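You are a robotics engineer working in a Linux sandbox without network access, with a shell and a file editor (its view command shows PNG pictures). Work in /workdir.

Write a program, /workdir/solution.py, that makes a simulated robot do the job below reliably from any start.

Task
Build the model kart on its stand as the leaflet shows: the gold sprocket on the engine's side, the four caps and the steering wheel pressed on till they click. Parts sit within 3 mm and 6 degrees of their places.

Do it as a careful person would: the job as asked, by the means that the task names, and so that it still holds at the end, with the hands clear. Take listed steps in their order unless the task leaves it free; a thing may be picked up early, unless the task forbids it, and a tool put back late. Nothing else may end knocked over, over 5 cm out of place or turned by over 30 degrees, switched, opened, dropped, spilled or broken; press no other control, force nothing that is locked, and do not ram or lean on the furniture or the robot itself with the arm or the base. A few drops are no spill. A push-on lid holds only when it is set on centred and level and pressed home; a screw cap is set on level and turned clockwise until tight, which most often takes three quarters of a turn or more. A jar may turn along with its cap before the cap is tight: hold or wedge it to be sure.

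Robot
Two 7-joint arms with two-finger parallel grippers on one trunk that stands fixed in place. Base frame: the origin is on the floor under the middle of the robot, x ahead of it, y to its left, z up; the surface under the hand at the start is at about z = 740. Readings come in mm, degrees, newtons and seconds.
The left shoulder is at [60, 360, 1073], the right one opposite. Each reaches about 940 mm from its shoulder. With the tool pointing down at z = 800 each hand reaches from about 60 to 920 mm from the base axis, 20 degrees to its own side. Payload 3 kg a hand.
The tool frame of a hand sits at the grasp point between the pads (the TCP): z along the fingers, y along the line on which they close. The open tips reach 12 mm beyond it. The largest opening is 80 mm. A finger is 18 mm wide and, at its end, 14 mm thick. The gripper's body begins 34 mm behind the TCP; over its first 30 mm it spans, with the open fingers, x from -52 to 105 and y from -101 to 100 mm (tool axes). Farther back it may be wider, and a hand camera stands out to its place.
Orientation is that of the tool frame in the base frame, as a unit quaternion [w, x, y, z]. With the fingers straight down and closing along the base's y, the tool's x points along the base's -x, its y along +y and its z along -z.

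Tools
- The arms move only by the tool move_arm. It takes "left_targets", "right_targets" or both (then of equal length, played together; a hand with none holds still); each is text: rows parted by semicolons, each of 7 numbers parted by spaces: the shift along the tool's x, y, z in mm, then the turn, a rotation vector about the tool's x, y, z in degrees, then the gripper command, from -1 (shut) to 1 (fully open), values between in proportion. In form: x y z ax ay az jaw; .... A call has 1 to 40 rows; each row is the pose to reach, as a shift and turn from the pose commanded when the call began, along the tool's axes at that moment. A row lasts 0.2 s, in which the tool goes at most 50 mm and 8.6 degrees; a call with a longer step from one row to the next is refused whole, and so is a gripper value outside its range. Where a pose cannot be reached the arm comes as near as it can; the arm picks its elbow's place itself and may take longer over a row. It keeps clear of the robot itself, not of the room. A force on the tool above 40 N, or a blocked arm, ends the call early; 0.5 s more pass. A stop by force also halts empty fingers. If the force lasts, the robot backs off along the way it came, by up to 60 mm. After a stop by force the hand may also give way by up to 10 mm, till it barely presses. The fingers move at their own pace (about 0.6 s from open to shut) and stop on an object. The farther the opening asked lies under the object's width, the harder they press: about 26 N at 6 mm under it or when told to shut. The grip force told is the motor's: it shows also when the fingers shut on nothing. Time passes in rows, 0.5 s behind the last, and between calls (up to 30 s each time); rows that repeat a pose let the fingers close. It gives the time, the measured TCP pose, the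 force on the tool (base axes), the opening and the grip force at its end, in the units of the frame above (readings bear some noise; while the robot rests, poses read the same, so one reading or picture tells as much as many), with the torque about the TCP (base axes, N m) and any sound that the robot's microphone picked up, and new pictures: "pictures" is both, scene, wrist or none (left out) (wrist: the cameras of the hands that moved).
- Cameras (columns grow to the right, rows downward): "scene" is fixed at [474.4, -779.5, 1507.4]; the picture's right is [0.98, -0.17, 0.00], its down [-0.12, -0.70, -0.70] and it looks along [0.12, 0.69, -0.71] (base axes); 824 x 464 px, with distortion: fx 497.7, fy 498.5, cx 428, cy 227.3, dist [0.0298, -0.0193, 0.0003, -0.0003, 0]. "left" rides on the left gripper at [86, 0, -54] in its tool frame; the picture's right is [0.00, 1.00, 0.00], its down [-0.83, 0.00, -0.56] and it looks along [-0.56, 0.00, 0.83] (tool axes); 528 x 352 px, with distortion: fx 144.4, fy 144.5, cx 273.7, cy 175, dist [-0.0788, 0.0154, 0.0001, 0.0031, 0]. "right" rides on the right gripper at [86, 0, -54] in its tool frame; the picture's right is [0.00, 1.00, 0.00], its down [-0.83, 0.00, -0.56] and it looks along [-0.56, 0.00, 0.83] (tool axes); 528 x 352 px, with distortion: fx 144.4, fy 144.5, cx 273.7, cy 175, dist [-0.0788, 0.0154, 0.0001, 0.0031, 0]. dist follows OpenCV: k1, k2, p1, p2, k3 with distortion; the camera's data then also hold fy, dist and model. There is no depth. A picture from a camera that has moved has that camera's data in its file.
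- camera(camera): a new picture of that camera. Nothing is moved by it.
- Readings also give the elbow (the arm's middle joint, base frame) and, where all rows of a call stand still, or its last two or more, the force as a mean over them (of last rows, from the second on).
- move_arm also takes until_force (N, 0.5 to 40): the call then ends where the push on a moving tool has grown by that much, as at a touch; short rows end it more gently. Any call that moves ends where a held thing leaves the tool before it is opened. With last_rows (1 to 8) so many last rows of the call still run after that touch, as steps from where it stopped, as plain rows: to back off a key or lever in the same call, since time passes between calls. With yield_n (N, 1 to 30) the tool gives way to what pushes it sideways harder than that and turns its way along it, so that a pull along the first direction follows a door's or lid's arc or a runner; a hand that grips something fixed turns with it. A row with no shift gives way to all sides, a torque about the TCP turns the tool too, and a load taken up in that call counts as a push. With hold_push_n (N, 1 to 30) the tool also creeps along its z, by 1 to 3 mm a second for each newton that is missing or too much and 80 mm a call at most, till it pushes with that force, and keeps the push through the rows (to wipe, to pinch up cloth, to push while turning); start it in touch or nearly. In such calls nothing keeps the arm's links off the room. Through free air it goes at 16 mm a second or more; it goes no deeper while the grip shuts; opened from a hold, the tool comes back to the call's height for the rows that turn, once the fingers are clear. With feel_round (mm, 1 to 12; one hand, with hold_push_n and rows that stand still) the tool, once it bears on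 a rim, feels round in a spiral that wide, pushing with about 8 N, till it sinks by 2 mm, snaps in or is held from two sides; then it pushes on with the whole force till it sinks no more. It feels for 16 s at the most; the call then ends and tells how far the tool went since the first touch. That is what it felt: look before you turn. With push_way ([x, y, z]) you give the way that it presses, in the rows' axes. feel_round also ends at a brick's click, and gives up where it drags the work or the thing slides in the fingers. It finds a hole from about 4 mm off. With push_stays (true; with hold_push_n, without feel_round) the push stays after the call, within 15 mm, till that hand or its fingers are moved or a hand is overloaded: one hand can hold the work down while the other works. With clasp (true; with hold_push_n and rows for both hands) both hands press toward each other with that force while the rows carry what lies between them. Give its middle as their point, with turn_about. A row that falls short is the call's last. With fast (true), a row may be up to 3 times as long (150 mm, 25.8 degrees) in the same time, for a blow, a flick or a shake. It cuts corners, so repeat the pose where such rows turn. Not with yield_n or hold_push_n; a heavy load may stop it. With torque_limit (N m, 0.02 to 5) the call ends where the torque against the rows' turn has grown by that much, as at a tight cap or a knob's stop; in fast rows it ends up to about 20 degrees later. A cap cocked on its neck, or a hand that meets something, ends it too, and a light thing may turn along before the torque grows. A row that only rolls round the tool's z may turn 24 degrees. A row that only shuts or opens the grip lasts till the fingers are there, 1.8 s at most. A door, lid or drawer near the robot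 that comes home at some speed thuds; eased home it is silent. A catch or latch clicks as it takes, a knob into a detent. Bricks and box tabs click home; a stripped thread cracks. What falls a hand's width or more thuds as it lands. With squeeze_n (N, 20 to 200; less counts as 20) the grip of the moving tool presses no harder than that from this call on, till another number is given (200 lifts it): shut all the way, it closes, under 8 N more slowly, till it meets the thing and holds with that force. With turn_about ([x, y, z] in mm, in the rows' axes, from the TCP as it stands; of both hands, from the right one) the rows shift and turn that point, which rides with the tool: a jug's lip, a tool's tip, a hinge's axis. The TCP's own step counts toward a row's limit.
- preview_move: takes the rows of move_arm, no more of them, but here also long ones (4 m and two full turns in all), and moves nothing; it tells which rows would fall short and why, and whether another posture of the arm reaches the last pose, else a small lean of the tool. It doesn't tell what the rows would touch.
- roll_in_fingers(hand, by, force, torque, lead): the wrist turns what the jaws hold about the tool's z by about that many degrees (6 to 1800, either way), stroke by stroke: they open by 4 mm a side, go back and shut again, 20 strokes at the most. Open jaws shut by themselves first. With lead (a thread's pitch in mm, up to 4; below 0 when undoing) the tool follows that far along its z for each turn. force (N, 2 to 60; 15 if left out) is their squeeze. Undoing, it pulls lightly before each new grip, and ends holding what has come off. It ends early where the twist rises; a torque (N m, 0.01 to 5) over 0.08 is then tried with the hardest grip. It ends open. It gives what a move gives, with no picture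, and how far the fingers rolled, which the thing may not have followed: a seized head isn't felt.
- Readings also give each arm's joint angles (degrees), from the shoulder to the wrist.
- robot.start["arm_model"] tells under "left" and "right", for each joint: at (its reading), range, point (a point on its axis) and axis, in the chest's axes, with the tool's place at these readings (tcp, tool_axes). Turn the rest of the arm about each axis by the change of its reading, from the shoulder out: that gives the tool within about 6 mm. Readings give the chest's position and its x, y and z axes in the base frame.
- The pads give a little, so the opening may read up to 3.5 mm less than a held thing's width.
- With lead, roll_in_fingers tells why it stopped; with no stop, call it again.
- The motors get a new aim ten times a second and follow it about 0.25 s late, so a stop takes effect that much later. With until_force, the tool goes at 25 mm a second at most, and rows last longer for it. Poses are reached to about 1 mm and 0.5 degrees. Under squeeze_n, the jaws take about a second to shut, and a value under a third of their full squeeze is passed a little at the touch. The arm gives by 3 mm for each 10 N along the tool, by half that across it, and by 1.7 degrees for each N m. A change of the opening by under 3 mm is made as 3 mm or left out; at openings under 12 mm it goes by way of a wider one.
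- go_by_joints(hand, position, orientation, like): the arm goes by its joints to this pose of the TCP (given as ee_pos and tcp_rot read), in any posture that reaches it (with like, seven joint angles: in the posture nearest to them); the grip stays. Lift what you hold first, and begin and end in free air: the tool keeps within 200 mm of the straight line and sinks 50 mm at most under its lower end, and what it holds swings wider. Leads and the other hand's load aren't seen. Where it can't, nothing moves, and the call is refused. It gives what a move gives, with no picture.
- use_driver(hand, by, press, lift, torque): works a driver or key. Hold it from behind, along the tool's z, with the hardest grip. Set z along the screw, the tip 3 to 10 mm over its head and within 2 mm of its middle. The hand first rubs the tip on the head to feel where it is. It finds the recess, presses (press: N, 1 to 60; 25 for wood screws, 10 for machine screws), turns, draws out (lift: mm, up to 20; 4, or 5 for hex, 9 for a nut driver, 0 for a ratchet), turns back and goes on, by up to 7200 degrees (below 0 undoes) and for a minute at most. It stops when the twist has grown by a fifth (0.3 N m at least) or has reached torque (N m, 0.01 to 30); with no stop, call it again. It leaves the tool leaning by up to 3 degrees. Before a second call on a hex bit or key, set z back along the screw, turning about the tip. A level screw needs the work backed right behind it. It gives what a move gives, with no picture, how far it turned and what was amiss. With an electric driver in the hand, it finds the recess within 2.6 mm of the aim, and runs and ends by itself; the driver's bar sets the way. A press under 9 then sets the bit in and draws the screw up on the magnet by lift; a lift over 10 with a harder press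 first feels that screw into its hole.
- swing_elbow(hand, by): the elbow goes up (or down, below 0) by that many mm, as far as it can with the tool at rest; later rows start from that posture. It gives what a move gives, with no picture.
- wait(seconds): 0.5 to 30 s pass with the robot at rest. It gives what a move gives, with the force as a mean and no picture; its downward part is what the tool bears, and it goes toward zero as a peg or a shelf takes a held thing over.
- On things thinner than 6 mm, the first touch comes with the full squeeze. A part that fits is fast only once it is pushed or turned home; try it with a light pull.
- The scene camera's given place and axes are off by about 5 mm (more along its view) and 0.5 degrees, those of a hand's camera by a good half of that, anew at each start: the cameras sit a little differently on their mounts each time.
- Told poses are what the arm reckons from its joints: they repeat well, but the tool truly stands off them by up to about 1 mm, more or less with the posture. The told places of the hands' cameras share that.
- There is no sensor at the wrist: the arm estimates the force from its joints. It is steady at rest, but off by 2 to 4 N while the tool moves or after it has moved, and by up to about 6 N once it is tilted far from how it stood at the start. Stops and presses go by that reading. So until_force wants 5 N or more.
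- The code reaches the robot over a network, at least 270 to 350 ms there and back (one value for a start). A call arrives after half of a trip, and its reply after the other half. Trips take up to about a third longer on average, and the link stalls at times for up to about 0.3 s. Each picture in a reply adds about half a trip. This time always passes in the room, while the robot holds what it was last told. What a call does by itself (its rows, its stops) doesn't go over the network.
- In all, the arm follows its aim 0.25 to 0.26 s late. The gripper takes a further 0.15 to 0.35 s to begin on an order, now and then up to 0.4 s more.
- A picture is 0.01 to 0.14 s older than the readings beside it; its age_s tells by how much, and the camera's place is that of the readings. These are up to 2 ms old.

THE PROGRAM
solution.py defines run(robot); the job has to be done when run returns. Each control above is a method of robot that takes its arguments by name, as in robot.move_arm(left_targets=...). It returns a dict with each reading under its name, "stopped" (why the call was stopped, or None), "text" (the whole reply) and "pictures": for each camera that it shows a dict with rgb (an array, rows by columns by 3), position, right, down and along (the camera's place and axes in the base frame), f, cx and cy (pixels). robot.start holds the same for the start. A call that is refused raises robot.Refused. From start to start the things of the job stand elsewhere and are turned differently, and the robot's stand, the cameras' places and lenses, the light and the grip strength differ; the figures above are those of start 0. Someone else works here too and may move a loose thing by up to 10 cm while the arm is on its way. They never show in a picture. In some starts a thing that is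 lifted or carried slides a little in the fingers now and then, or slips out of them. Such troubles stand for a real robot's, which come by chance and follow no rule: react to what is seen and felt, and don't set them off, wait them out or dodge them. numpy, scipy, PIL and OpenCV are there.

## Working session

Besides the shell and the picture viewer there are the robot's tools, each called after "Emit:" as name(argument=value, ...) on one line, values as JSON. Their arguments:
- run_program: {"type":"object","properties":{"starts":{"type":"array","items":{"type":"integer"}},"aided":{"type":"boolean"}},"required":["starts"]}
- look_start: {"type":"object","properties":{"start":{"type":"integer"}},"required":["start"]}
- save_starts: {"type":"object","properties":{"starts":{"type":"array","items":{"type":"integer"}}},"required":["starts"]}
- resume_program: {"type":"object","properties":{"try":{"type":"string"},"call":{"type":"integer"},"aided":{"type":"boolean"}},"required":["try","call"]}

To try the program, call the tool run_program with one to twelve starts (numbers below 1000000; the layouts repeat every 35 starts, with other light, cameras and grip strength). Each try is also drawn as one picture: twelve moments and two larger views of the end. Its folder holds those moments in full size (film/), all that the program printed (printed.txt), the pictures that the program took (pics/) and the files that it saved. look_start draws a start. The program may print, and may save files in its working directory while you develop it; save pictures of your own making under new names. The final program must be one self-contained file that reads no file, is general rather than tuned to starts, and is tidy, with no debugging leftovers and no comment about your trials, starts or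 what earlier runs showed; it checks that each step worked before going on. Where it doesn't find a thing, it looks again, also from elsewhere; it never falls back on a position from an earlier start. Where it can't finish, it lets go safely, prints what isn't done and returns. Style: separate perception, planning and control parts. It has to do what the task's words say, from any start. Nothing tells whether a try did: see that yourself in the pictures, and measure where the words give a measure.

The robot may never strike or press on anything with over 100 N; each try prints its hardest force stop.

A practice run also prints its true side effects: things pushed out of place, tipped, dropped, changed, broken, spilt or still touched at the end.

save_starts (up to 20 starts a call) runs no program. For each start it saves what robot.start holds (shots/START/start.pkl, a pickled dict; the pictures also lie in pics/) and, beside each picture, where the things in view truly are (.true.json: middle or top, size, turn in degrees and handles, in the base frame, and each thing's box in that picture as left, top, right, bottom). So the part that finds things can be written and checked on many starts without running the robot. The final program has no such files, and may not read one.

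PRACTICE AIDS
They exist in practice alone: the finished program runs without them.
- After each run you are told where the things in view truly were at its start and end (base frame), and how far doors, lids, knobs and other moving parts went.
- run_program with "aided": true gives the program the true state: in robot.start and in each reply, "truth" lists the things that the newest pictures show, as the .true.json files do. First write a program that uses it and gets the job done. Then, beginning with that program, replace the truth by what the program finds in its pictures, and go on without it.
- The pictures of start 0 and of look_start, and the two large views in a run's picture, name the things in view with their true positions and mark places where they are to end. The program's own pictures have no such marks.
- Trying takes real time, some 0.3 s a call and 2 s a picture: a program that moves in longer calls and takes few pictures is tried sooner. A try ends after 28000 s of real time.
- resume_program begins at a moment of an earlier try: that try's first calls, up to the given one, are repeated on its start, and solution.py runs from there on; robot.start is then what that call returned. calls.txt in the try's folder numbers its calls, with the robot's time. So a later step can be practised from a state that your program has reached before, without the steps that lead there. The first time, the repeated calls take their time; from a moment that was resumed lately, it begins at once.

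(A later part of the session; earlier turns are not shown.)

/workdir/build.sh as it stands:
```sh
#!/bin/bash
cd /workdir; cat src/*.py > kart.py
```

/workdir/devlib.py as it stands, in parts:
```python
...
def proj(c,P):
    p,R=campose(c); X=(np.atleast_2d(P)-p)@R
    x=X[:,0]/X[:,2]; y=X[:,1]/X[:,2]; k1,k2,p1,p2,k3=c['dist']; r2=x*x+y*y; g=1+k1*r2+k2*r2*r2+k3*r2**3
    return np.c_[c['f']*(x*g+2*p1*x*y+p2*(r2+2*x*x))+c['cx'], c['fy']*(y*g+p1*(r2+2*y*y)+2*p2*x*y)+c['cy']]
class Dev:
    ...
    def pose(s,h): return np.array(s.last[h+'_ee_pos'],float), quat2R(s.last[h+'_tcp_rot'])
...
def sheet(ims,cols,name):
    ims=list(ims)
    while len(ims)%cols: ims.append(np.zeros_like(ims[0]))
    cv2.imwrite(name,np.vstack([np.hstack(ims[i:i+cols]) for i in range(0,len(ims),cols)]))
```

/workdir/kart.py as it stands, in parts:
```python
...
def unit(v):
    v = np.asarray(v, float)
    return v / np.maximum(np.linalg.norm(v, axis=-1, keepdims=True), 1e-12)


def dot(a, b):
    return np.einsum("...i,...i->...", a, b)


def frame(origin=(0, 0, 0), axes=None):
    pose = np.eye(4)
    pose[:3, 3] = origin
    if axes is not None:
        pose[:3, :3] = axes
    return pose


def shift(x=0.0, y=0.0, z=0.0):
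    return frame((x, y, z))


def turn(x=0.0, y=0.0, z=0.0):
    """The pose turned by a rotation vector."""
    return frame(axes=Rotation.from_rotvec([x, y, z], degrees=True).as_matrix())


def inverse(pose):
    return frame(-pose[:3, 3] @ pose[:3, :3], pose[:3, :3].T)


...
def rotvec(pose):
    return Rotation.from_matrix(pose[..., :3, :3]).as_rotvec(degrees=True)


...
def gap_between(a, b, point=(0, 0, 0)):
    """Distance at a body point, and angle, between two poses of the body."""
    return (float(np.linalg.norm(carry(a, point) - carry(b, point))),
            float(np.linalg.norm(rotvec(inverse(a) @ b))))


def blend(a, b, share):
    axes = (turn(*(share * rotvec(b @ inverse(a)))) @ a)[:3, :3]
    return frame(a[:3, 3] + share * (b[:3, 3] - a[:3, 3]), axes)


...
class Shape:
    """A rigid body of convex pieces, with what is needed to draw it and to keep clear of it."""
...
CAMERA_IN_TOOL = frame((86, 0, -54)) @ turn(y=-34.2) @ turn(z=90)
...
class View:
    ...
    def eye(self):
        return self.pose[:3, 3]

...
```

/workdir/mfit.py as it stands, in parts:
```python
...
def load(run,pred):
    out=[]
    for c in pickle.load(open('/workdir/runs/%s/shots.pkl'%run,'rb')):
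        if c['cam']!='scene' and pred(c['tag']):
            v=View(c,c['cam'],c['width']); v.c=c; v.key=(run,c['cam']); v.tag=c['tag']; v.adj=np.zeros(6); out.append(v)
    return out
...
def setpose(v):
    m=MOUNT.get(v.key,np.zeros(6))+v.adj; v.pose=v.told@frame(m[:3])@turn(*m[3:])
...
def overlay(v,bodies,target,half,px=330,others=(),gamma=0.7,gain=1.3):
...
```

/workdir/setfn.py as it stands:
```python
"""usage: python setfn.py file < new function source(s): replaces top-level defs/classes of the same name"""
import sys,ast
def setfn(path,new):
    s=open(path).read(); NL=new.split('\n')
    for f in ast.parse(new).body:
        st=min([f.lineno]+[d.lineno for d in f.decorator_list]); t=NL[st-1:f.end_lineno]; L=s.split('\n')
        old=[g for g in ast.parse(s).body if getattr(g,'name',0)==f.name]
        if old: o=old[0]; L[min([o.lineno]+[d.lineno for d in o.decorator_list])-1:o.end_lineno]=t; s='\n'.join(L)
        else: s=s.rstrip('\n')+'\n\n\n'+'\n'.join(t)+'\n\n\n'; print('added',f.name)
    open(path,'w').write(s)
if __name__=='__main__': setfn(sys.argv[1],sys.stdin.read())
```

```bash
cd /workdir && export OMP_NUM_THREADS=1 OPENBLAS_NUM_THREADS=1 && cat > src/60_reach.py <<'E'
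# ======================================================================================
# Planning: what an arm can reach
# ======================================================================================

HANDS = ("left", "right")
SIDE = {"left": 1, "right": -1}
DOWN = turn(y=180)


class Kinematics:
    """The joints of one arm."""

    def __init__(self, start, hand):
        model = start["arm_model"][hand]
        chest = frame(start["chest position"], np.transpose(start["chest axes"]))
        self.at = np.array(model["at"])
        self.low, self.high = np.transpose(model["range"])
        self.points = carry(chest, model["point"])
        self.axes = unit(model["axis"]) @ chest[:3, :3].T
        self.tool = chest @ frame(model["tcp"], Rotation.from_matrix(np.transpose(model["tool_axes"])).as_matrix())
        self.shoulder = self.points[0]

    def forward(self, joints):
        """Tool poses for rows of joint angles, and their change with each joint (per degree)."""
        poses = np.tile(np.eye(4), (len(joints), 1, 1))
        axes, points = [], []
        for k in range(7):
            axes.append(poses[:, :3, :3] @ self.axes[k])
            points.append(poses[:, :3, :3] @ self.points[k] + poses[:, :3, 3])
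            poses = poses @ turns_about(np.outer(joints[:, k] - self.at[k], self.axes[k]), self.points[k])
        poses = poses @ self.tool
        axes, levers = np.stack(axes, axis=2), poses[:, :3, 3, None] - np.stack(points, axis=2)
        return poses, np.concatenate([np.radians(np.cross(axes, levers, axis=1)), axes], axis=1)

    def solve(self, goals):
        """Joint angles with the elbow up for tool poses, and how awkward each is (infinite: out of reach)."""
        goals = np.asarray(goals)
        wrists = goals[:, :3, 3] - 200 * goals[:, :3, 2] - self.shoulder
        joints = np.tile([0.0, 20, 0, 110, 0, 50, -45], (len(goals), 1))
        joints[:, 0] = np.degrees(np.arctan2(wrists[:, 1], wrists[:, 0])) * self.axes[0, 2]
        poses, slopes = self.forward(joints)
        spin = np.transpose(poses[:, :3, :3], (0, 2, 1)) @ goals[:, :3, :3]
        twist = np.arctan2(spin[:, 1, 0] - spin[:, 0, 1], spin[:, 0, 0] + spin[:, 1, 1])
        joints[:, 6] += np.degrees(twist) * np.sign(dot(slopes[:, 3:, 6], poses[:, :3, 2]))
        scale, stiff = np.array([1, 1, 1, 5, 5, 5.0]), np.array([1, 1, 0.15, 1, 1, 1, 1])
        for _ in range(24):
            joints = np.clip(joints, self.low + 5, self.high - 5)
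            poses, slopes = self.forward(joints)
            miss = np.c_[goals[:, :3, 3] - poses[:, :3, 3], rotvec(goals @ np.transpose(poses, (0, 2, 1)) * ROTATION)]
            slopes = slopes * scale[:, None] * stiff
            across = np.transpose(slopes, (0, 2, 1))
            step = (across @ np.linalg.solve(slopes @ across + 0.3 * np.eye(6), (miss * scale)[..., None]))[..., 0]
            joints = joints + step * stiff / np.maximum(1, np.abs(step).max(1, keepdims=True) / 20)
        slack = np.minimum(joints - self.low, self.high - joints)
        slack[:, 3] = np.minimum(slack[:, 3], 1.2 * (joints[:, 3] - STRAIGHT_ELBOW))
        awkward = (np.maximum(0, 1 - slack / 35) ** 2).sum(1) + (joints[:, 2] / 60) ** 2
        reached = (np.linalg.norm(miss * scale, axis=1) < 2) & (slack.min(1) > 3)
        return joints, np.where(reached, awkward, np.inf)


E
python - <<'E'
s=open('/workdir/src/60_reach.py').read()
s=s.replace("rotvec(goals @ np.transpose(poses, (0, 2, 1)) * ROTATION)","rotvec(goals @ inverse(poses))").replace('DOWN = turn(y=180)\n','DOWN = turn(y=180)\nSTRAIGHT_ELBOW = 30\n')
open('/workdir/src/60_reach.py','w').write(s)
E
python setfn.py src/10_geometry.py <<'E'
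def inverse(pose):
    """Of one pose or of a stack of poses."""
    back = np.zeros_like(pose)
    back[..., :3, :3] = np.swapaxes(pose[..., :3, :3], -1, -2)
    back[..., :3, 3] = -np.einsum("...ji,...j->...i", pose[..., :3, :3], pose[..., :3, 3])
    back[..., 3, 3] = 1
    return back


def carry(pose, points):
    """Points of a body in the outer frame; a stack of poses gives a stack of results."""
    points = np.asarray(points, float)
    origin = pose[..., :3, 3] if points.ndim == 1 else pose[..., None, :3, 3]
    return points @ np.swapaxes(pose[..., :3, :3], -1, -2) + origin
E
python - <<'E'
s=open('/workdir/src/10_geometry.py').read()
s=s.replace('''def inverse(pose):''','''def turns_about(vectors, pivots=(0, 0, 0), shifts=0.0):
    """A stack of poses, each turned by a rotation vector about a pivot and then shifted."""
    poses = np.tile(np.eye(4), (len(vectors), 1, 1))
    poses[:, :3, :3] = Rotation.from_rotvec(vectors, degrees=True).as_matrix()
    pivots = np.broadcast_to(pivots, (len(vectors), 3))
    poses[:, :3, 3] = pivots - np.einsum("nij,nj->ni", poses[:, :3, :3], pivots) + shifts
    return poses


def inverse(pose):''')
open('/workdir/src/10_geometry.py','w').write(s)
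E
./build.sh; cat > t.py <<'E'
from kart import *
import pickle,time
from devlib import proj
d=pickle.load(open('shots/3/start.pkl','rb'))
K=Kinematics(d,'left'); t=time.time()
for z in (770,900):
  for y in (360,0,-200):
    G=np.array([shift(x,y,z)@turn(z=a)@DOWN for a in (0,90,-90,180) for x in (250,290,500,700,760,800,830,860)]); j,c=K.solve(G); print(z,y,*[' '.join('%.1f'%v for v in r) for r in c.reshape(4,-1)],sep=' | ')
print(time.time()-t)
X,Y=np.meshgrid(np.arange(100,1200,10.),np.arange(-900,900,10.),indexing='ij'); P=np.c_[X.ravel(),Y.ravel(),np.full(X.size,750)]
out=[]
for s in range(35):
    d=pickle.load(open(f'shots/{s}/start.pkl','rb')); G=np.zeros(X.size,bool)
    for k,c in d['pictures'].items():
        uv=proj(c,P); im=cv2.GaussianBlur(c['rgb'],(0,0),1).astype(float); Q=(P-c['position'])@np.array(c['along'])/np.linalg.norm(P-c['position'],axis=1)
        ok=(Q>.45)&(uv[:,0]>0)&(uv[:,1]>0)&(uv[:,0]<im.shape[1]-1)&(uv[:,1]<im.shape[0]-1); p=im[uv[ok,1].astype(int),uv[ok,0].astype(int)]
        G[ok]|=(p[:,1]>1.2*p[:,0])&(p[:,1]>1.1*p[:,2])&(p[:,1]>55)
    lab,n=ndimage.label(ndimage.binary_opening(ndimage.binary_closing(G.reshape(X.shape),iterations=2),iterations=2)); m=lab==np.argmax(np.bincount(lab.ravel())[1:])+1
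    out.append('%d: x %d..%d y %d..%d'%(s,X[m].min(),X[m].max(),Y[m].min(),Y[m].max()))
print('; '.join(out))
E
python t.py
```

```text
770 | 360 | inf inf 0.0 0.0 0.0 0.0 0.0 1.0 | inf inf 0.1 0.0 0.0 0.0 0.0 1.0 | inf inf 0.0 0.0 0.0 0.0 0.0 1.0 | inf inf 0.1 0.0 0.0 0.0 0.0 1.1
770 | 0 | 0.1 0.1 0.0 0.0 0.2 inf inf inf | inf inf inf inf inf inf inf inf | 0.1 0.1 0.0 0.0 0.2 inf inf inf | 0.1 0.1 0.0 0.0 0.2 inf inf inf
770 | -200 | 0.0 0.0 0.0 inf inf inf inf inf | 0.5 0.7 inf inf inf inf inf inf | 0.0 0.0 0.0 inf inf inf inf inf | 0.0 0.0 0.0 inf inf inf inf inf
900 | 360 | inf inf 0.1 0.0 0.0 0.0 0.0 0.3 | inf inf 0.1 0.0 0.0 0.0 0.0 0.4 | inf inf 0.1 0.0 0.0 0.0 0.0 0.3 | inf inf 0.1 0.0 0.0 0.0 0.0 0.4
900 | 0 | 0.2 0.1 0.0 0.0 0.0 inf inf inf | inf inf inf inf inf inf inf inf | 0.2 0.1 0.0 0.0 0.0 inf inf inf | 0.2 0.1 0.0 0.0 0.0 inf inf inf
900 | -200 | 0.0 0.0 0.0 inf inf inf inf inf | 0.5 0.7 inf inf inf inf inf inf | 0.0 0.0 0.0 inf inf inf inf inf | 0.0 0.0 0.0 inf inf inf inf inf
0.08617758750915527
0: x 530..860 y -390..450; 1: x 490..820 y -330..520; 2: x 530..870 y -390..490; 3: x 430..760 y -430..410; 4: x 590..920 y -490..410; 5: x 490..810 y -490..340; 6: x 490..810 y -440..410; 7: x 490..810 y -440..400; 8: x 580..900 y -550..290; 9: x 380..700 y -540..300; 10: x 390..720 y -380..470; 11: x 430..750 y -340..490; 12: x 430..760 y -540..330; 13: x 530..850 y -480..340; 14: x 430..760 y -380..460; 15: x 530..860 y -430..410; 16: x 540..860 y -380..450; 17: x 430..750 y -330..520; 18: x 480..800 y -440..390; 19: x 590..920 y -530..330; 20: x 590..920 y -530..310; 21: x 590..910 y -490..340; 22: x 480..820 y -380..500; 23: x 380..700 y -340..500; 24: x 530..860 y -440..420; 25: x 480..800 y -440..400; 26: x 440..770 y -440..400; 27: x 280..610 y -440..390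; 28: x 470..800 y -340..500; 29: x 430..760 y -440..390; 30: x 570..910 y -340..500; 31: x 430..750 y -380..460; 32: x 530..860 y -490..350; 33: x 530..860 y -390..450; 34: x 540..860 y -390..450
```

```bash
cd /workdir && df -h /workdir | tail -1 && du -sh runs && ls runs/008_start23/pics | head -5 && cat runs/008_start23/pics/$(ls runs/008_start23/pics | grep json | sed -n 5p) | head -c 700; echo; cat > src/80_arms.py <<'E'
# ======================================================================================
# Control: the arms
# ======================================================================================

class Arms:
    """Moves the hands and keeps the newest readings."""

    def __init__(self, robot):
        self.robot, self.reply = robot, robot.start
        self.kinematics = {hand: Kinematics(robot.start, hand) for hand in HANDS}
        self.jaw = {hand: 1.0 for hand in HANDS}

    def pose(self, hand):
        w, x, y, z = self.reply[hand + "_tcp_rot"]
        return frame(self.reply[hand + "_ee_pos"], Rotation.from_quat([x, y, z, w]).as_matrix())

    def opening(self, hand):
        return self.reply[hand + "_grip_width"]

    def joints(self, hand):
        return np.array(self.reply[hand + "_joint angles"])

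    def force(self, hand):
        return np.array(self.reply[hand + "_wrist_force"])

    def play(self, hand, poses, **options):
        """Runs rows that lead through the poses; tells whether nothing stopped them."""
        for first in range(0, len(poses), 40):
            steps = inverse(self.pose(hand)) @ np.array(poses[first:first + 40])
            rows = np.c_[steps[:, :3, 3], rotvec(steps), np.full(len(steps), self.jaw[hand])]
            text = "; ".join(" ".join(f"{value:.3f}" for value in row) for row in rows)
            self.reply = self.robot.move_arm(**{hand + "_targets": text}, **options)
            if self.reply["stopped"]:
                return False
        return True

    def glide(self, hand, *goals, step=42.0, swing=7.5, **options):
        """Goes in straight lines through the goals."""
        poses = [self.pose(hand)]
        for goal in goals:
            distance, angle = gap_between(poses[-1], goal)
            count = max(1, int(np.ceil(max(distance / step, angle / swing))))
            poses += [blend(poses[-1], goal, (k + 1) / count) for k in range(count)]
        return self.play(hand, poses[1:], **options)

    def travel(self, hand, goal):
        """Goes through free air to the goal, with the wrist turning the way that its joint allows."""
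        kinematics = self.kinematics[hand]
        joints = kinematics.solve([goal])[0][0]
        halfway = kinematics.forward((joints + self.joints(hand))[None] / 2)[0][0]
        halfway[:3, 3] = (goal[:3, 3] + self.pose(hand)[:3, 3]) / 2
        wide = abs(joints[6] - self.joints(hand)[6]) > 100
        self.glide(hand, *([halfway] if wide else []), goal)
        if not self.is_at(hand, goal) or abs(self.joints(hand)[2] - joints[2]) > 35:
            x, y, z, w = Rotation.from_matrix(goal[:3, :3]).as_quat()
            print("by joints", self.joints(hand), joints.round(), self.reply["stopped"])
            try:
                self.reply = self.robot.go_by_joints(hand=hand, position=goal[:3, 3].tolist(),
                                                     orientation=[w, x, y, z], like=joints.tolist())
            except self.robot.Refused:
                return False
        return self.is_at(hand, goal)

    def is_at(self, hand, goal):
        distance, angle = gap_between(self.pose(hand), goal)
        return distance < 3 and angle < 2


E
./build.sh
cat > solution.py <<'E'
import sys, pickle, time
sys.path.insert(0,'/workdir')
from kart import *
from devlib import proj
def mat(d):
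    X,Y=np.meshgrid(np.arange(100,1200,10.),np.arange(-900,900,10.),indexing='ij'); P=np.c_[X.ravel(),Y.ravel(),np.full(X.size,750)]; G=np.zeros(X.size,bool)
    for k,c in d['pictures'].items():
        uv=proj(c,P); im=cv2.GaussianBlur(c['rgb'],(0,0),1).astype(float); Q=(P-c['position'])@np.array(c['along'])/np.linalg.norm(P-c['position'],axis=1)
        ok=(Q>.45)&(uv[:,0]>0)&(uv[:,1]>0)&(uv[:,0]<im.shape[1]-1)&(uv[:,1]<im.shape[0]-1); p=im[uv[ok,1].astype(int),uv[ok,0].astype(int)]
        G[ok]|=(p[:,1]>1.2*p[:,0])&(p[:,1]>1.1*p[:,2])&(p[:,1]>55)
    lab,n=ndimage.label(ndimage.binary_opening(ndimage.binary_closing(G.reshape(X.shape),iterations=2),iterations=2)); m=lab==np.argmax(np.bincount(lab.ravel())[1:])+1
    return (X[m].min()+X[m].max())/2,(Y[m].min()+Y[m].max())/2
def park(h): return shift(430,500*SIDE[h],1050)@DOWN
def probe(A):
    h='left'; A.travel('right',park('right'))
    for ax,angs in (('y',(0,15,30,45,60,75,88,-10,-20,-30,-45,-60,-75)),('x',(15,25,45))):
        for a in angs:
            R=turn(z=-90 if a>=0 else 90)@DOWN@turn(**{ax:a}) if ax=='y' else DOWN@turn(x=a)
            A.travel(h,shift(760,300,900)@R)
            A.glide(h,shift(760,300,800+(0 if 0<=a<40 and ax=='y' else 70))@R)
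            A.glide(h,shift(760,300,745)@R,step=5,until_force=7)
            print(ax,a,'x.z %.2f'%R[2,0],'h %.1f'%(A.pose(h)[2,3]-740),A.force(h),A.reply['left_wrist_torque'],A.reply['stopped'])
            A.glide(h,shift(760,300,900)@R)
def run(robot):
    A=Arms(robot); mx,my=mat(robot.start); shots=[]; truth=[robot.start['truth']]; t0=time.time()
    for h in HANDS: A.travel(h,park(h))
    for h in HANDS:
        sg=SIDE[h]; ys=[y for y in my+np.arange(-465,466,133) if y*sg>0]
        for i,x in enumerate(mx+np.array([-135,10,155])):
            for y in (ys if i%2==0 else ys[::-1]):
                C=[];cost=[]
                for yaw in (0,-45*sg,-90*sg,90*sg,45*sg):
                    for back in (40,80,120,160):
                        for tilt in (0,15):
                            R=turn(z=yaw)@turn(y=-tilt)@DOWN; cam=np.array([x,y,940])-turn(z=yaw)[:3,0]*back
                            C.append(shift(*(cam-R[:3,:3]@CAMERA_IN_TOOL[:3,3]))@R); cost.append(abs(yaw)/90+back/60+tilt/20)
                cost=np.array(cost)+2*A.kinematics[h].solve(C)[1]; k=np.argmin(cost)
                if np.isinf(cost[k]): print('none',x,y); continue
                A.travel(h,C[k]); o=robot.camera(camera=h); c=dict(o['pictures'][h]); c['cam']=h; c['width']=A.opening(h); c['tag']='s'
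                c['rgb']=cv2.imencode('.png',c['rgb'])[1]; shots.append(c); truth.append(o['truth'])
        A.travel(h,park(h))
    pickle.dump(dict(shots=shots,truth=truth,mat=(mx,my)),open('survey.pkl','wb')); print(len(shots),A.reply['time'],time.time()-t0)
    if mx<460: probe(A)
E
```

```text
/dev/vda        252G  1.9G   80G   3% /
339M	runs
000_left.json
000_left.png
000_right.json
000_right.png
000_scene.json
{"position": [542.6, 236.0, 891.1], "right": [-0.7053, 0.7089, 0.0006], "down": [0.5855, 0.5819, 0.5644], "along": [0.3997, 0.3984, -0.8255], "f": 144.4, "cx": 273.7, "cy": 175.0, "fy": 144.5, "dist": [-0.0788, 0.0154, 0.0001, 0.0031, 0], "model": "radial", "age_s": 0.038}
```

Emit:
run_program(starts=[27,20], aided=true)

```text
start 27: the program ran to its end; ended at 221 s after 111 calls; force stops 0; side effects: none; picture: runs/009_start27/film.png
truly, at the start (base frame, mm): kart rear axle middle [694.0, 124.0, 760.0], turned -3.0 degrees; kart front wheel middle [569.0, -230.0, 768.0], turned 36.0 degrees; side pod middle [306.0, 68.0, 761.0], turned -90.0 degrees; kart front wheel middle [500.0, -181.0, 768.0], turned -9.0 degrees; side pod middle [305.0, -108.0, 761.0], turned -90.0 degrees; kart seat middle [561.0, 277.0, 779.0], turned -90.0 degrees; kart engine middle [501.0, 305.0, 772.0], turned -119.0 degrees; kart radiator middle [469.0, 412.0, 765.0], turned 106.0 degrees; kart silencer middle [287.0, 337.0, 766.0], turned -84.0 degrees; steering column middle [456.0, -284.0, 776.0], turned -155.0 degrees; kart fuel tank middle [511.0, -264.0, 766.0], turned 144.0 degrees; number panel middle [400.0, -301.0, 777.0], turned -3.0 degrees; nose cone middle [431.0, -475.0, 756.0], turned 8.0 degrees; kart rear bumper middle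 [495.0, 365.0, 764.0], turned -90.0 degrees; axle cap middle [421.0, 424.0, 747.0], turned -138.0 degrees; kingpin cap middle [572.0, -160.0, 756.0], turned -22.0 degrees
truly, at the end (base frame, mm): kart rear axle middle [694.0, 124.0, 760.0], turned -3.0 degrees; kart front wheel middle [569.0, -230.0, 768.0], turned 36.0 degrees; side pod middle [306.0, 68.0, 761.0], turned -90.0 degrees; kart front wheel middle [500.0, -181.0, 768.0], turned -9.0 degrees; side pod middle [305.0, -108.0, 761.0], turned -90.0 degrees; kart seat middle [561.0, 277.0, 779.0], turned -90.0 degrees; kart engine middle [501.0, 305.0, 772.0], turned -119.0 degrees; kart radiator middle [469.0, 412.0, 765.0], turned 106.0 degrees; kart silencer middle [287.0, 337.0, 766.0], turned -84.0 degrees; steering column middle [456.0, -284.0, 776.0], turned -155.0 degrees; kart fuel tank middle [511.0, -264.0, 766.0], turned 144.0 degrees; number panel middle [400.0, -301.0, 777.0], turned -3.0 degrees; nose cone middle [431.0, -475.0, 756.0], turned 8.0 degrees; kart rear bumper middle [495.0, 365.0, 764.0], turned -90.0 degrees; axle cap middle [421.0, 424.0, 747.0], turned -138.0 degrees; kingpin cap middle [572.0, -160.0, 756.0], turned -22.0 degrees
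 row 21 (left hand): the force on the tool changed by as much as was asked; the commanded pose now lies on the row's line, as far along as the tool got
y 88 x.z 1.00 h 61.1 [-1.8  5.5  2.8] [-0.27, -0.38, -0.22] stopped in row 16 (left hand): the arm was blocked; the commanded pose is now the measured one
y -10 x.z -0.17 h 13.8 [-1.6  0.8  0.1] [-0.11, -0.21, -0.03] stopped in row 25 (left hand): the force on the tool changed by as much as was asked; the commanded pose now lies on the row's line, as far along as the tool got
y -20 x.z -0.34 h 14.6 [-2.3  2.8  1.2] [-0.11, -0.22, 0.01] stopped in row 25 (left hand): the force on the tool changed by as much as was asked; the commanded pose now lies on the row's line, as far along as the tool got
y -30 x.z -0.50 h 14.9 [-1.6  4.   2. ] [-0.12, -0.25, -0.06] stopped in row 26 (left hand): the force on the tool changed by as much as was asked; the commanded pose now lies on the row's line, as far along as the tool got
y -45 x.z -0.71 h 31.9 [-2.5  2.8  0.5] [-0.29, -0.36, -0.18] stopped in row 23 (left hand): the force on the tool changed by as much as was asked; the commanded pose now lies on the row's line, as far along as the tool got
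by joints [ 47.7  63.1 -46.   74.  -17.7  73.2 113.3] [ 20.  53.  -2.  71. -54.  86. 128.] None
y -60 x.z -0.87 h 59.5 [-3.9  4.2  1.4] [-0.28, -0.41, -0.3] stopped in row 17 (left hand): the force on the tool changed by as much as was asked; the commanded pose now lies on the row's line, as far along as the tool got
by joints [ 48.9  70.9 -48.   67.9 -25.4  81.2 116.3] [ 23.  60.  -2.  64. -64.  97. 129.] None
y -75 x.z -0.97 h 87.1 [-3.2  3.9  2.2] [-0.19, -0.44, -0.27] stopped in row 11 (left hand): the force on the tool changed by as much as was asked; the commanded pose now lies on the row's line, as far along as the tool got
x 15 x.z -0.00 h 26.0 [ 0.4  2.3 -1.7] [-0.15, 0.15, -0.05] stopped in row 23 (left hand): the force on the tool changed by as much as was asked; the commanded pose now lies on the row's line, as far along as the tool got
x 25 x.z -0.00 h 33.9 [-0.2  1.5 -0.2] [0.0, 0.3, 0.09] stopped in row 22 (left hand): the force on the tool changed by as much as was asked; the commanded pose now lies on the row's line, as far along as the tool got
x 45 x.z -0.00 h 46.9 [3.2 0.9 0.1] [-0.14, 0.57, -0.28] stopped in row 19 (left hand): the force on the tool changed by as much as was asked; the commanded pose now lies on the row's line, as far along as the tool got

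start 20: the program ran to its end; ended at 67 s after 47 calls; force stops 0; side effects: none; picture: runs/009_start20/film.png
truly, at the start (base frame, mm): kart rear axle middle [793.0, 85.0, 770.0], turned -90.0 degrees; kart front wheel middle [878.0, -343.0, 768.0], turned -4.0 degrees; side pod middle [605.0, -32.0, 761.0], turned -90.0 degrees; kart front wheel middle [775.0, -310.0, 768.0], turned 54.0 degrees; side pod middle [605.0, -208.0, 761.0], turned -90.0 degrees; kart seat middle [936.0, 173.0, 773.0], turned 43.0 degrees; kart engine middle [808.0, 136.0, 772.0], turned 5.0 degrees; kart radiator middle [607.0, 245.0, 775.0], turned -170.0 degrees; kart silencer middle [626.0, 316.0, 756.0], turned 66.0 degrees; steering column middle [761.0, -417.0, 776.0], turned -98.0 degrees; kart fuel tank middle [857.0, -449.0, 766.0], turned 156.0 degrees; number panel middle [715.0, -454.0, 777.0], turned 179.0 degrees; nose cone middle [871.0, -531.0, 761.0], turned -90.0 degrees; kart rear bumper middle [922.0, 268.0, 762.0], turned -75.0 degrees; axle cap middle [564.0, 47.0, 746.0], turned -63.0 degrees; kingpin cap middle [829.0, -235.0, 756.0], turned -40.0 degrees
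truly, at the end (base frame, mm): kart rear axle middle [793.0, 85.0, 770.0], turned -90.0 degrees; kart front wheel middle [878.0, -343.0, 768.0], turned -4.0 degrees; side pod middle [605.0, -32.0, 761.0], turned -90.0 degrees; kart front wheel middle [775.0, -310.0, 768.0], turned 54.0 degrees; side pod middle [605.0, -208.0, 761.0], turned -90.0 degrees; kart seat middle [936.0, 173.0, 773.0], turned 43.0 degrees; kart engine middle [808.0, 136.0, 772.0], turned 5.0 degrees; kart radiator middle [607.0, 245.0, 775.0], turned -170.0 degrees; kart silencer middle [626.0, 316.0, 756.0], turned 66.0 degrees; steering column middle [761.0, -417.0, 776.0], turned -98.0 degrees; kart fuel tank middle [857.0, -449.0, 766.0], turned 156.0 degrees; number panel middle [715.0, -454.0, 777.0], turned 179.0 degrees; nose cone middle [871.0, -531.0, 761.0], turned -90.0 degrees; kart rear bumper middle [922.0, 268.0, 762.0], turned -75.0 degrees; axle cap middle [564.0, 47.0, 746.0], turned -63.0 degrees; kingpin cap middle [829.0, -235.0, 756.0], turned -40.0 degrees
by joints [-11.7 -26.1  -8.3 148.   -4.2  57.7 -16.8] [-21. -25.  -0. 148.  -0.  57. -21.] None
21 67.2 40.3301362991333
```

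```bash
cd /workdir && cut -c1-100 runs/009_start27/printed.txt | head -14; cat > t.py <<'E'
import pickle,cv2,numpy as np
from devlib import sheet
d=pickle.load(open('runs/009_start20/survey.pkl','rb'))
print([np.round(c['position']).tolist() for c in d['shots']])
ims=[cv2.resize(cv2.imdecode(c['rgb'],1)[:290,:,::-1],None,fx=.6,fy=.6,interpolation=cv2.INTER_AREA) for c in d['shots']]
sheet(ims,5,'v/a.png')
E
python t.py
```

```text
none 310.0 308.0
by joints [   8.6  -34.5  -54.6  167.8  -22.1   46.2 -111.5] [ -36.  -23.    0.  168.   17.   45. -1
none 310.0 -357.0
by joints [-33.6 -45.1  78.  163.5  63.6  50.7 -57.2] [ 31. -15.   0. 169.  -0.  27. -14.] None
19 66.3 38.10066509246826
y 0 x.z -0.00 h 12.4 [-1.   0.9 -0.5] [0.09, -0.1, -0.03] stopped in row 12 (left hand): the force o
y 15 x.z 0.26 h 14.2 [-2.8  0.8  0.6] [0.1, -0.32, -0.17] stopped in row 12 (left hand): the force o
y 30 x.z 0.50 h 15.0 [-2.3  2.9  0.9] [-0.07, -0.28, 0.01] stopped in row 11 (left hand): the force 
y 45 x.z 0.71 h 15.1 [-3.2  4.3  2.1] [-0.29, -0.51, -0.14] stopped in row 26 (left hand): the force
y 60 x.z 0.87 h 22.4 [-5.4  5.3  3. ] [-0.39, -0.64, -0.42] stopped in row 24 (left hand): the force
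y 75 x.z 0.97 h 38.1 [-4.4  5.   5.2] [-0.39, -0.46, -0.38] stopped in row 21 (left hand): the force
y 88 x.z 1.00 h 61.1 [-1.8  5.5  2.8] [-0.27, -0.38, -0.22] stopped in row 16 (left hand): the arm w
y -10 x.z -0.17 h 13.8 [-1.6  0.8  0.1] [-0.11, -0.21, -0.03] stopped in row 25 (left hand): the for
y -20 x.z -0.34 h 14.6 [-2.3  2.8  1.2] [-0.11, -0.22, 0.01] stopped in row 25 (left hand): the forc
[[580.0, 91.0, 941.0], [580.0, 221.0, 940.0], [725.0, 224.0, 940.0], [725.0, 90.0, 941.0], [750.0, 90.0, 940.0], [751.0, 224.0, 941.0], [580.0, -576.0, 941.0], [579.0, -444.0, 939.0], [580.0, -309.0, 940.0], [580.0, -177.0, 941.0], [579.0, -44.0, 941.0], [735.0, -15.0, 942.0], [724.0, -176.0, 940.0], [724.0, -309.0, 941.0], [725.0, -443.0, 940.0], [725.0, -574.0, 940.0], [750.0, -576.0, 941.0], [750.0, -443.0, 941.0], [749.0, -309.0, 941.0], [748.0, -176.0, 940.0], [748.0, -42.0, 940.0]]
```

View /workdir/v/a.png

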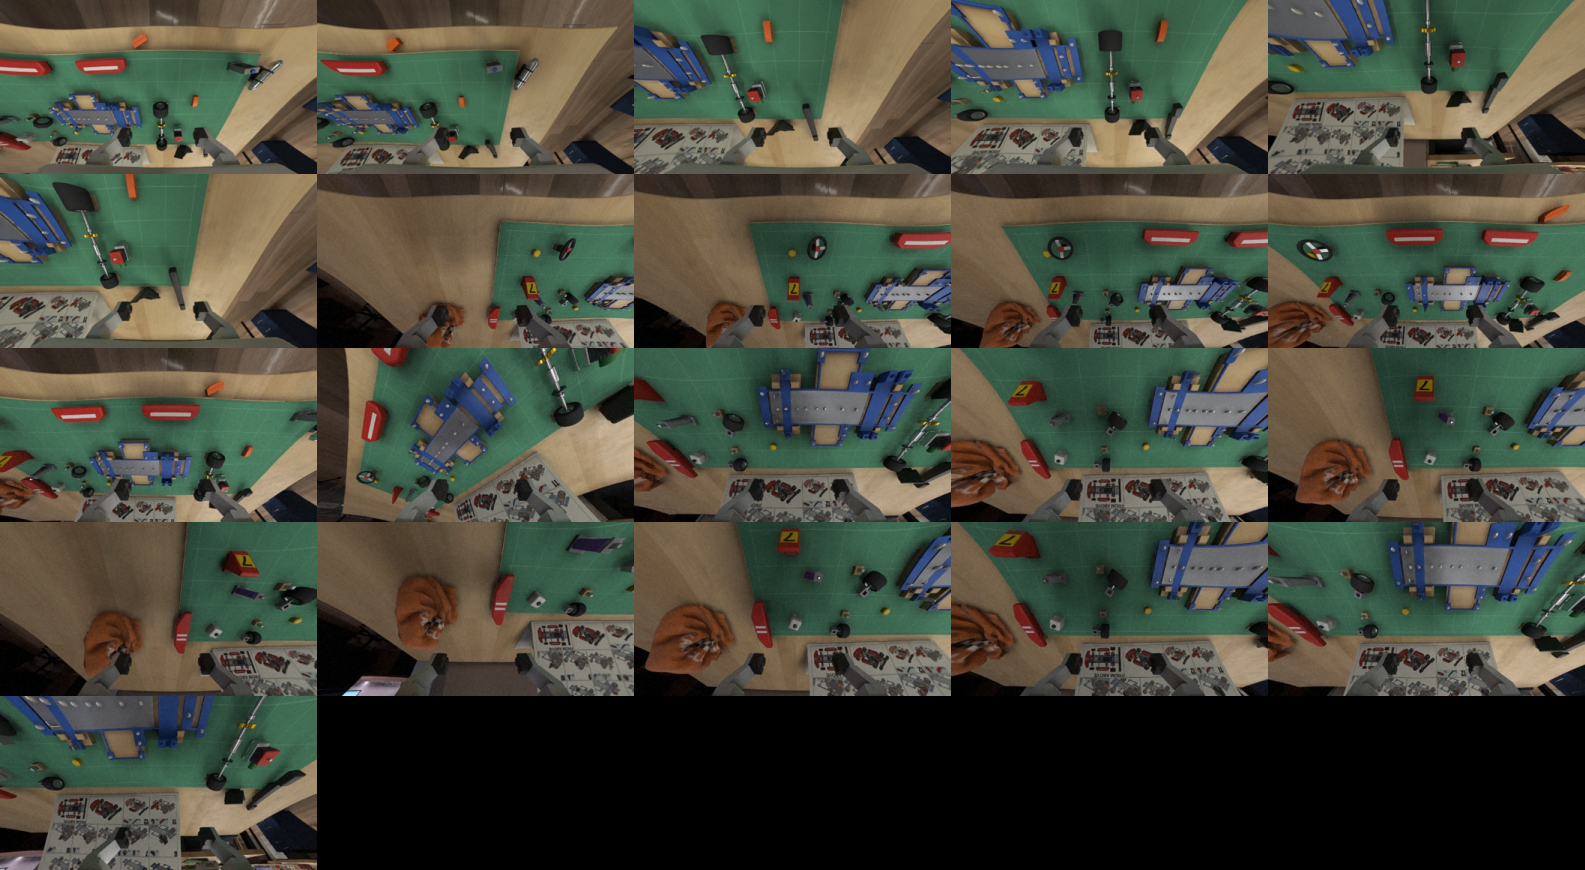

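```bash
cd /workdir
cat > t.py <<'E'
from fit_parts import *
V=load('008_start25',lambda t:t=='axle'); ims=[]
for k in (0,1,2,3,4,6):
    v=V[k]; setpose(v); H=frame(*v.c['holder']); ims.append(overlay(v,[(Shape([box(WHITE,32,101,(-125,-34))]),H)],carry(H,(15,0,-50)),135,520)[:400])
sheet(ims,3,'v/a.png')
E
python t.py
```

```text
(no output)
```

View /workdir/v/a.png

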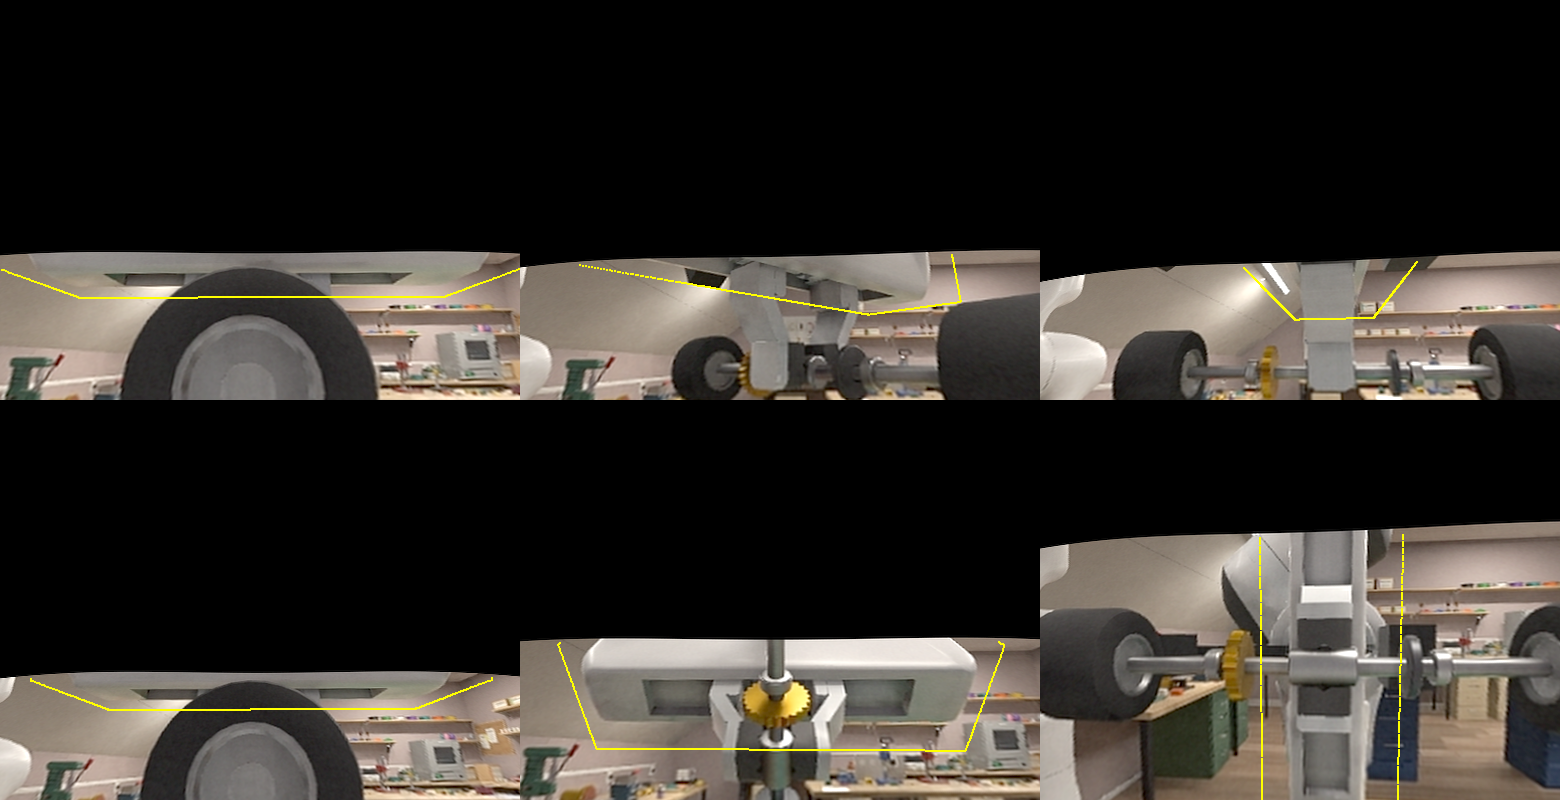

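```bash
cd /workdir; ls; wc -l src/*
```

```text
__pycache__
build.sh
ch.pkl
devlib.py
fit_ch.py
fit_fing.py
fit_mount.py
fit_parts.py
fitted.txt
kart.py
kit_guess.py
mfit.py
mosaic.py
mount.pkl
ortho.py
pics
poses.pkl
runs
setfn.py
shots
solution.py
src
start0
t.py
v
  244 src/10_geometry.py
  169 src/20_kit.py
   92 src/30_views.py
   35 src/40_fit.py
   61 src/60_reach.py
   68 src/80_arms.py
  669 total
```

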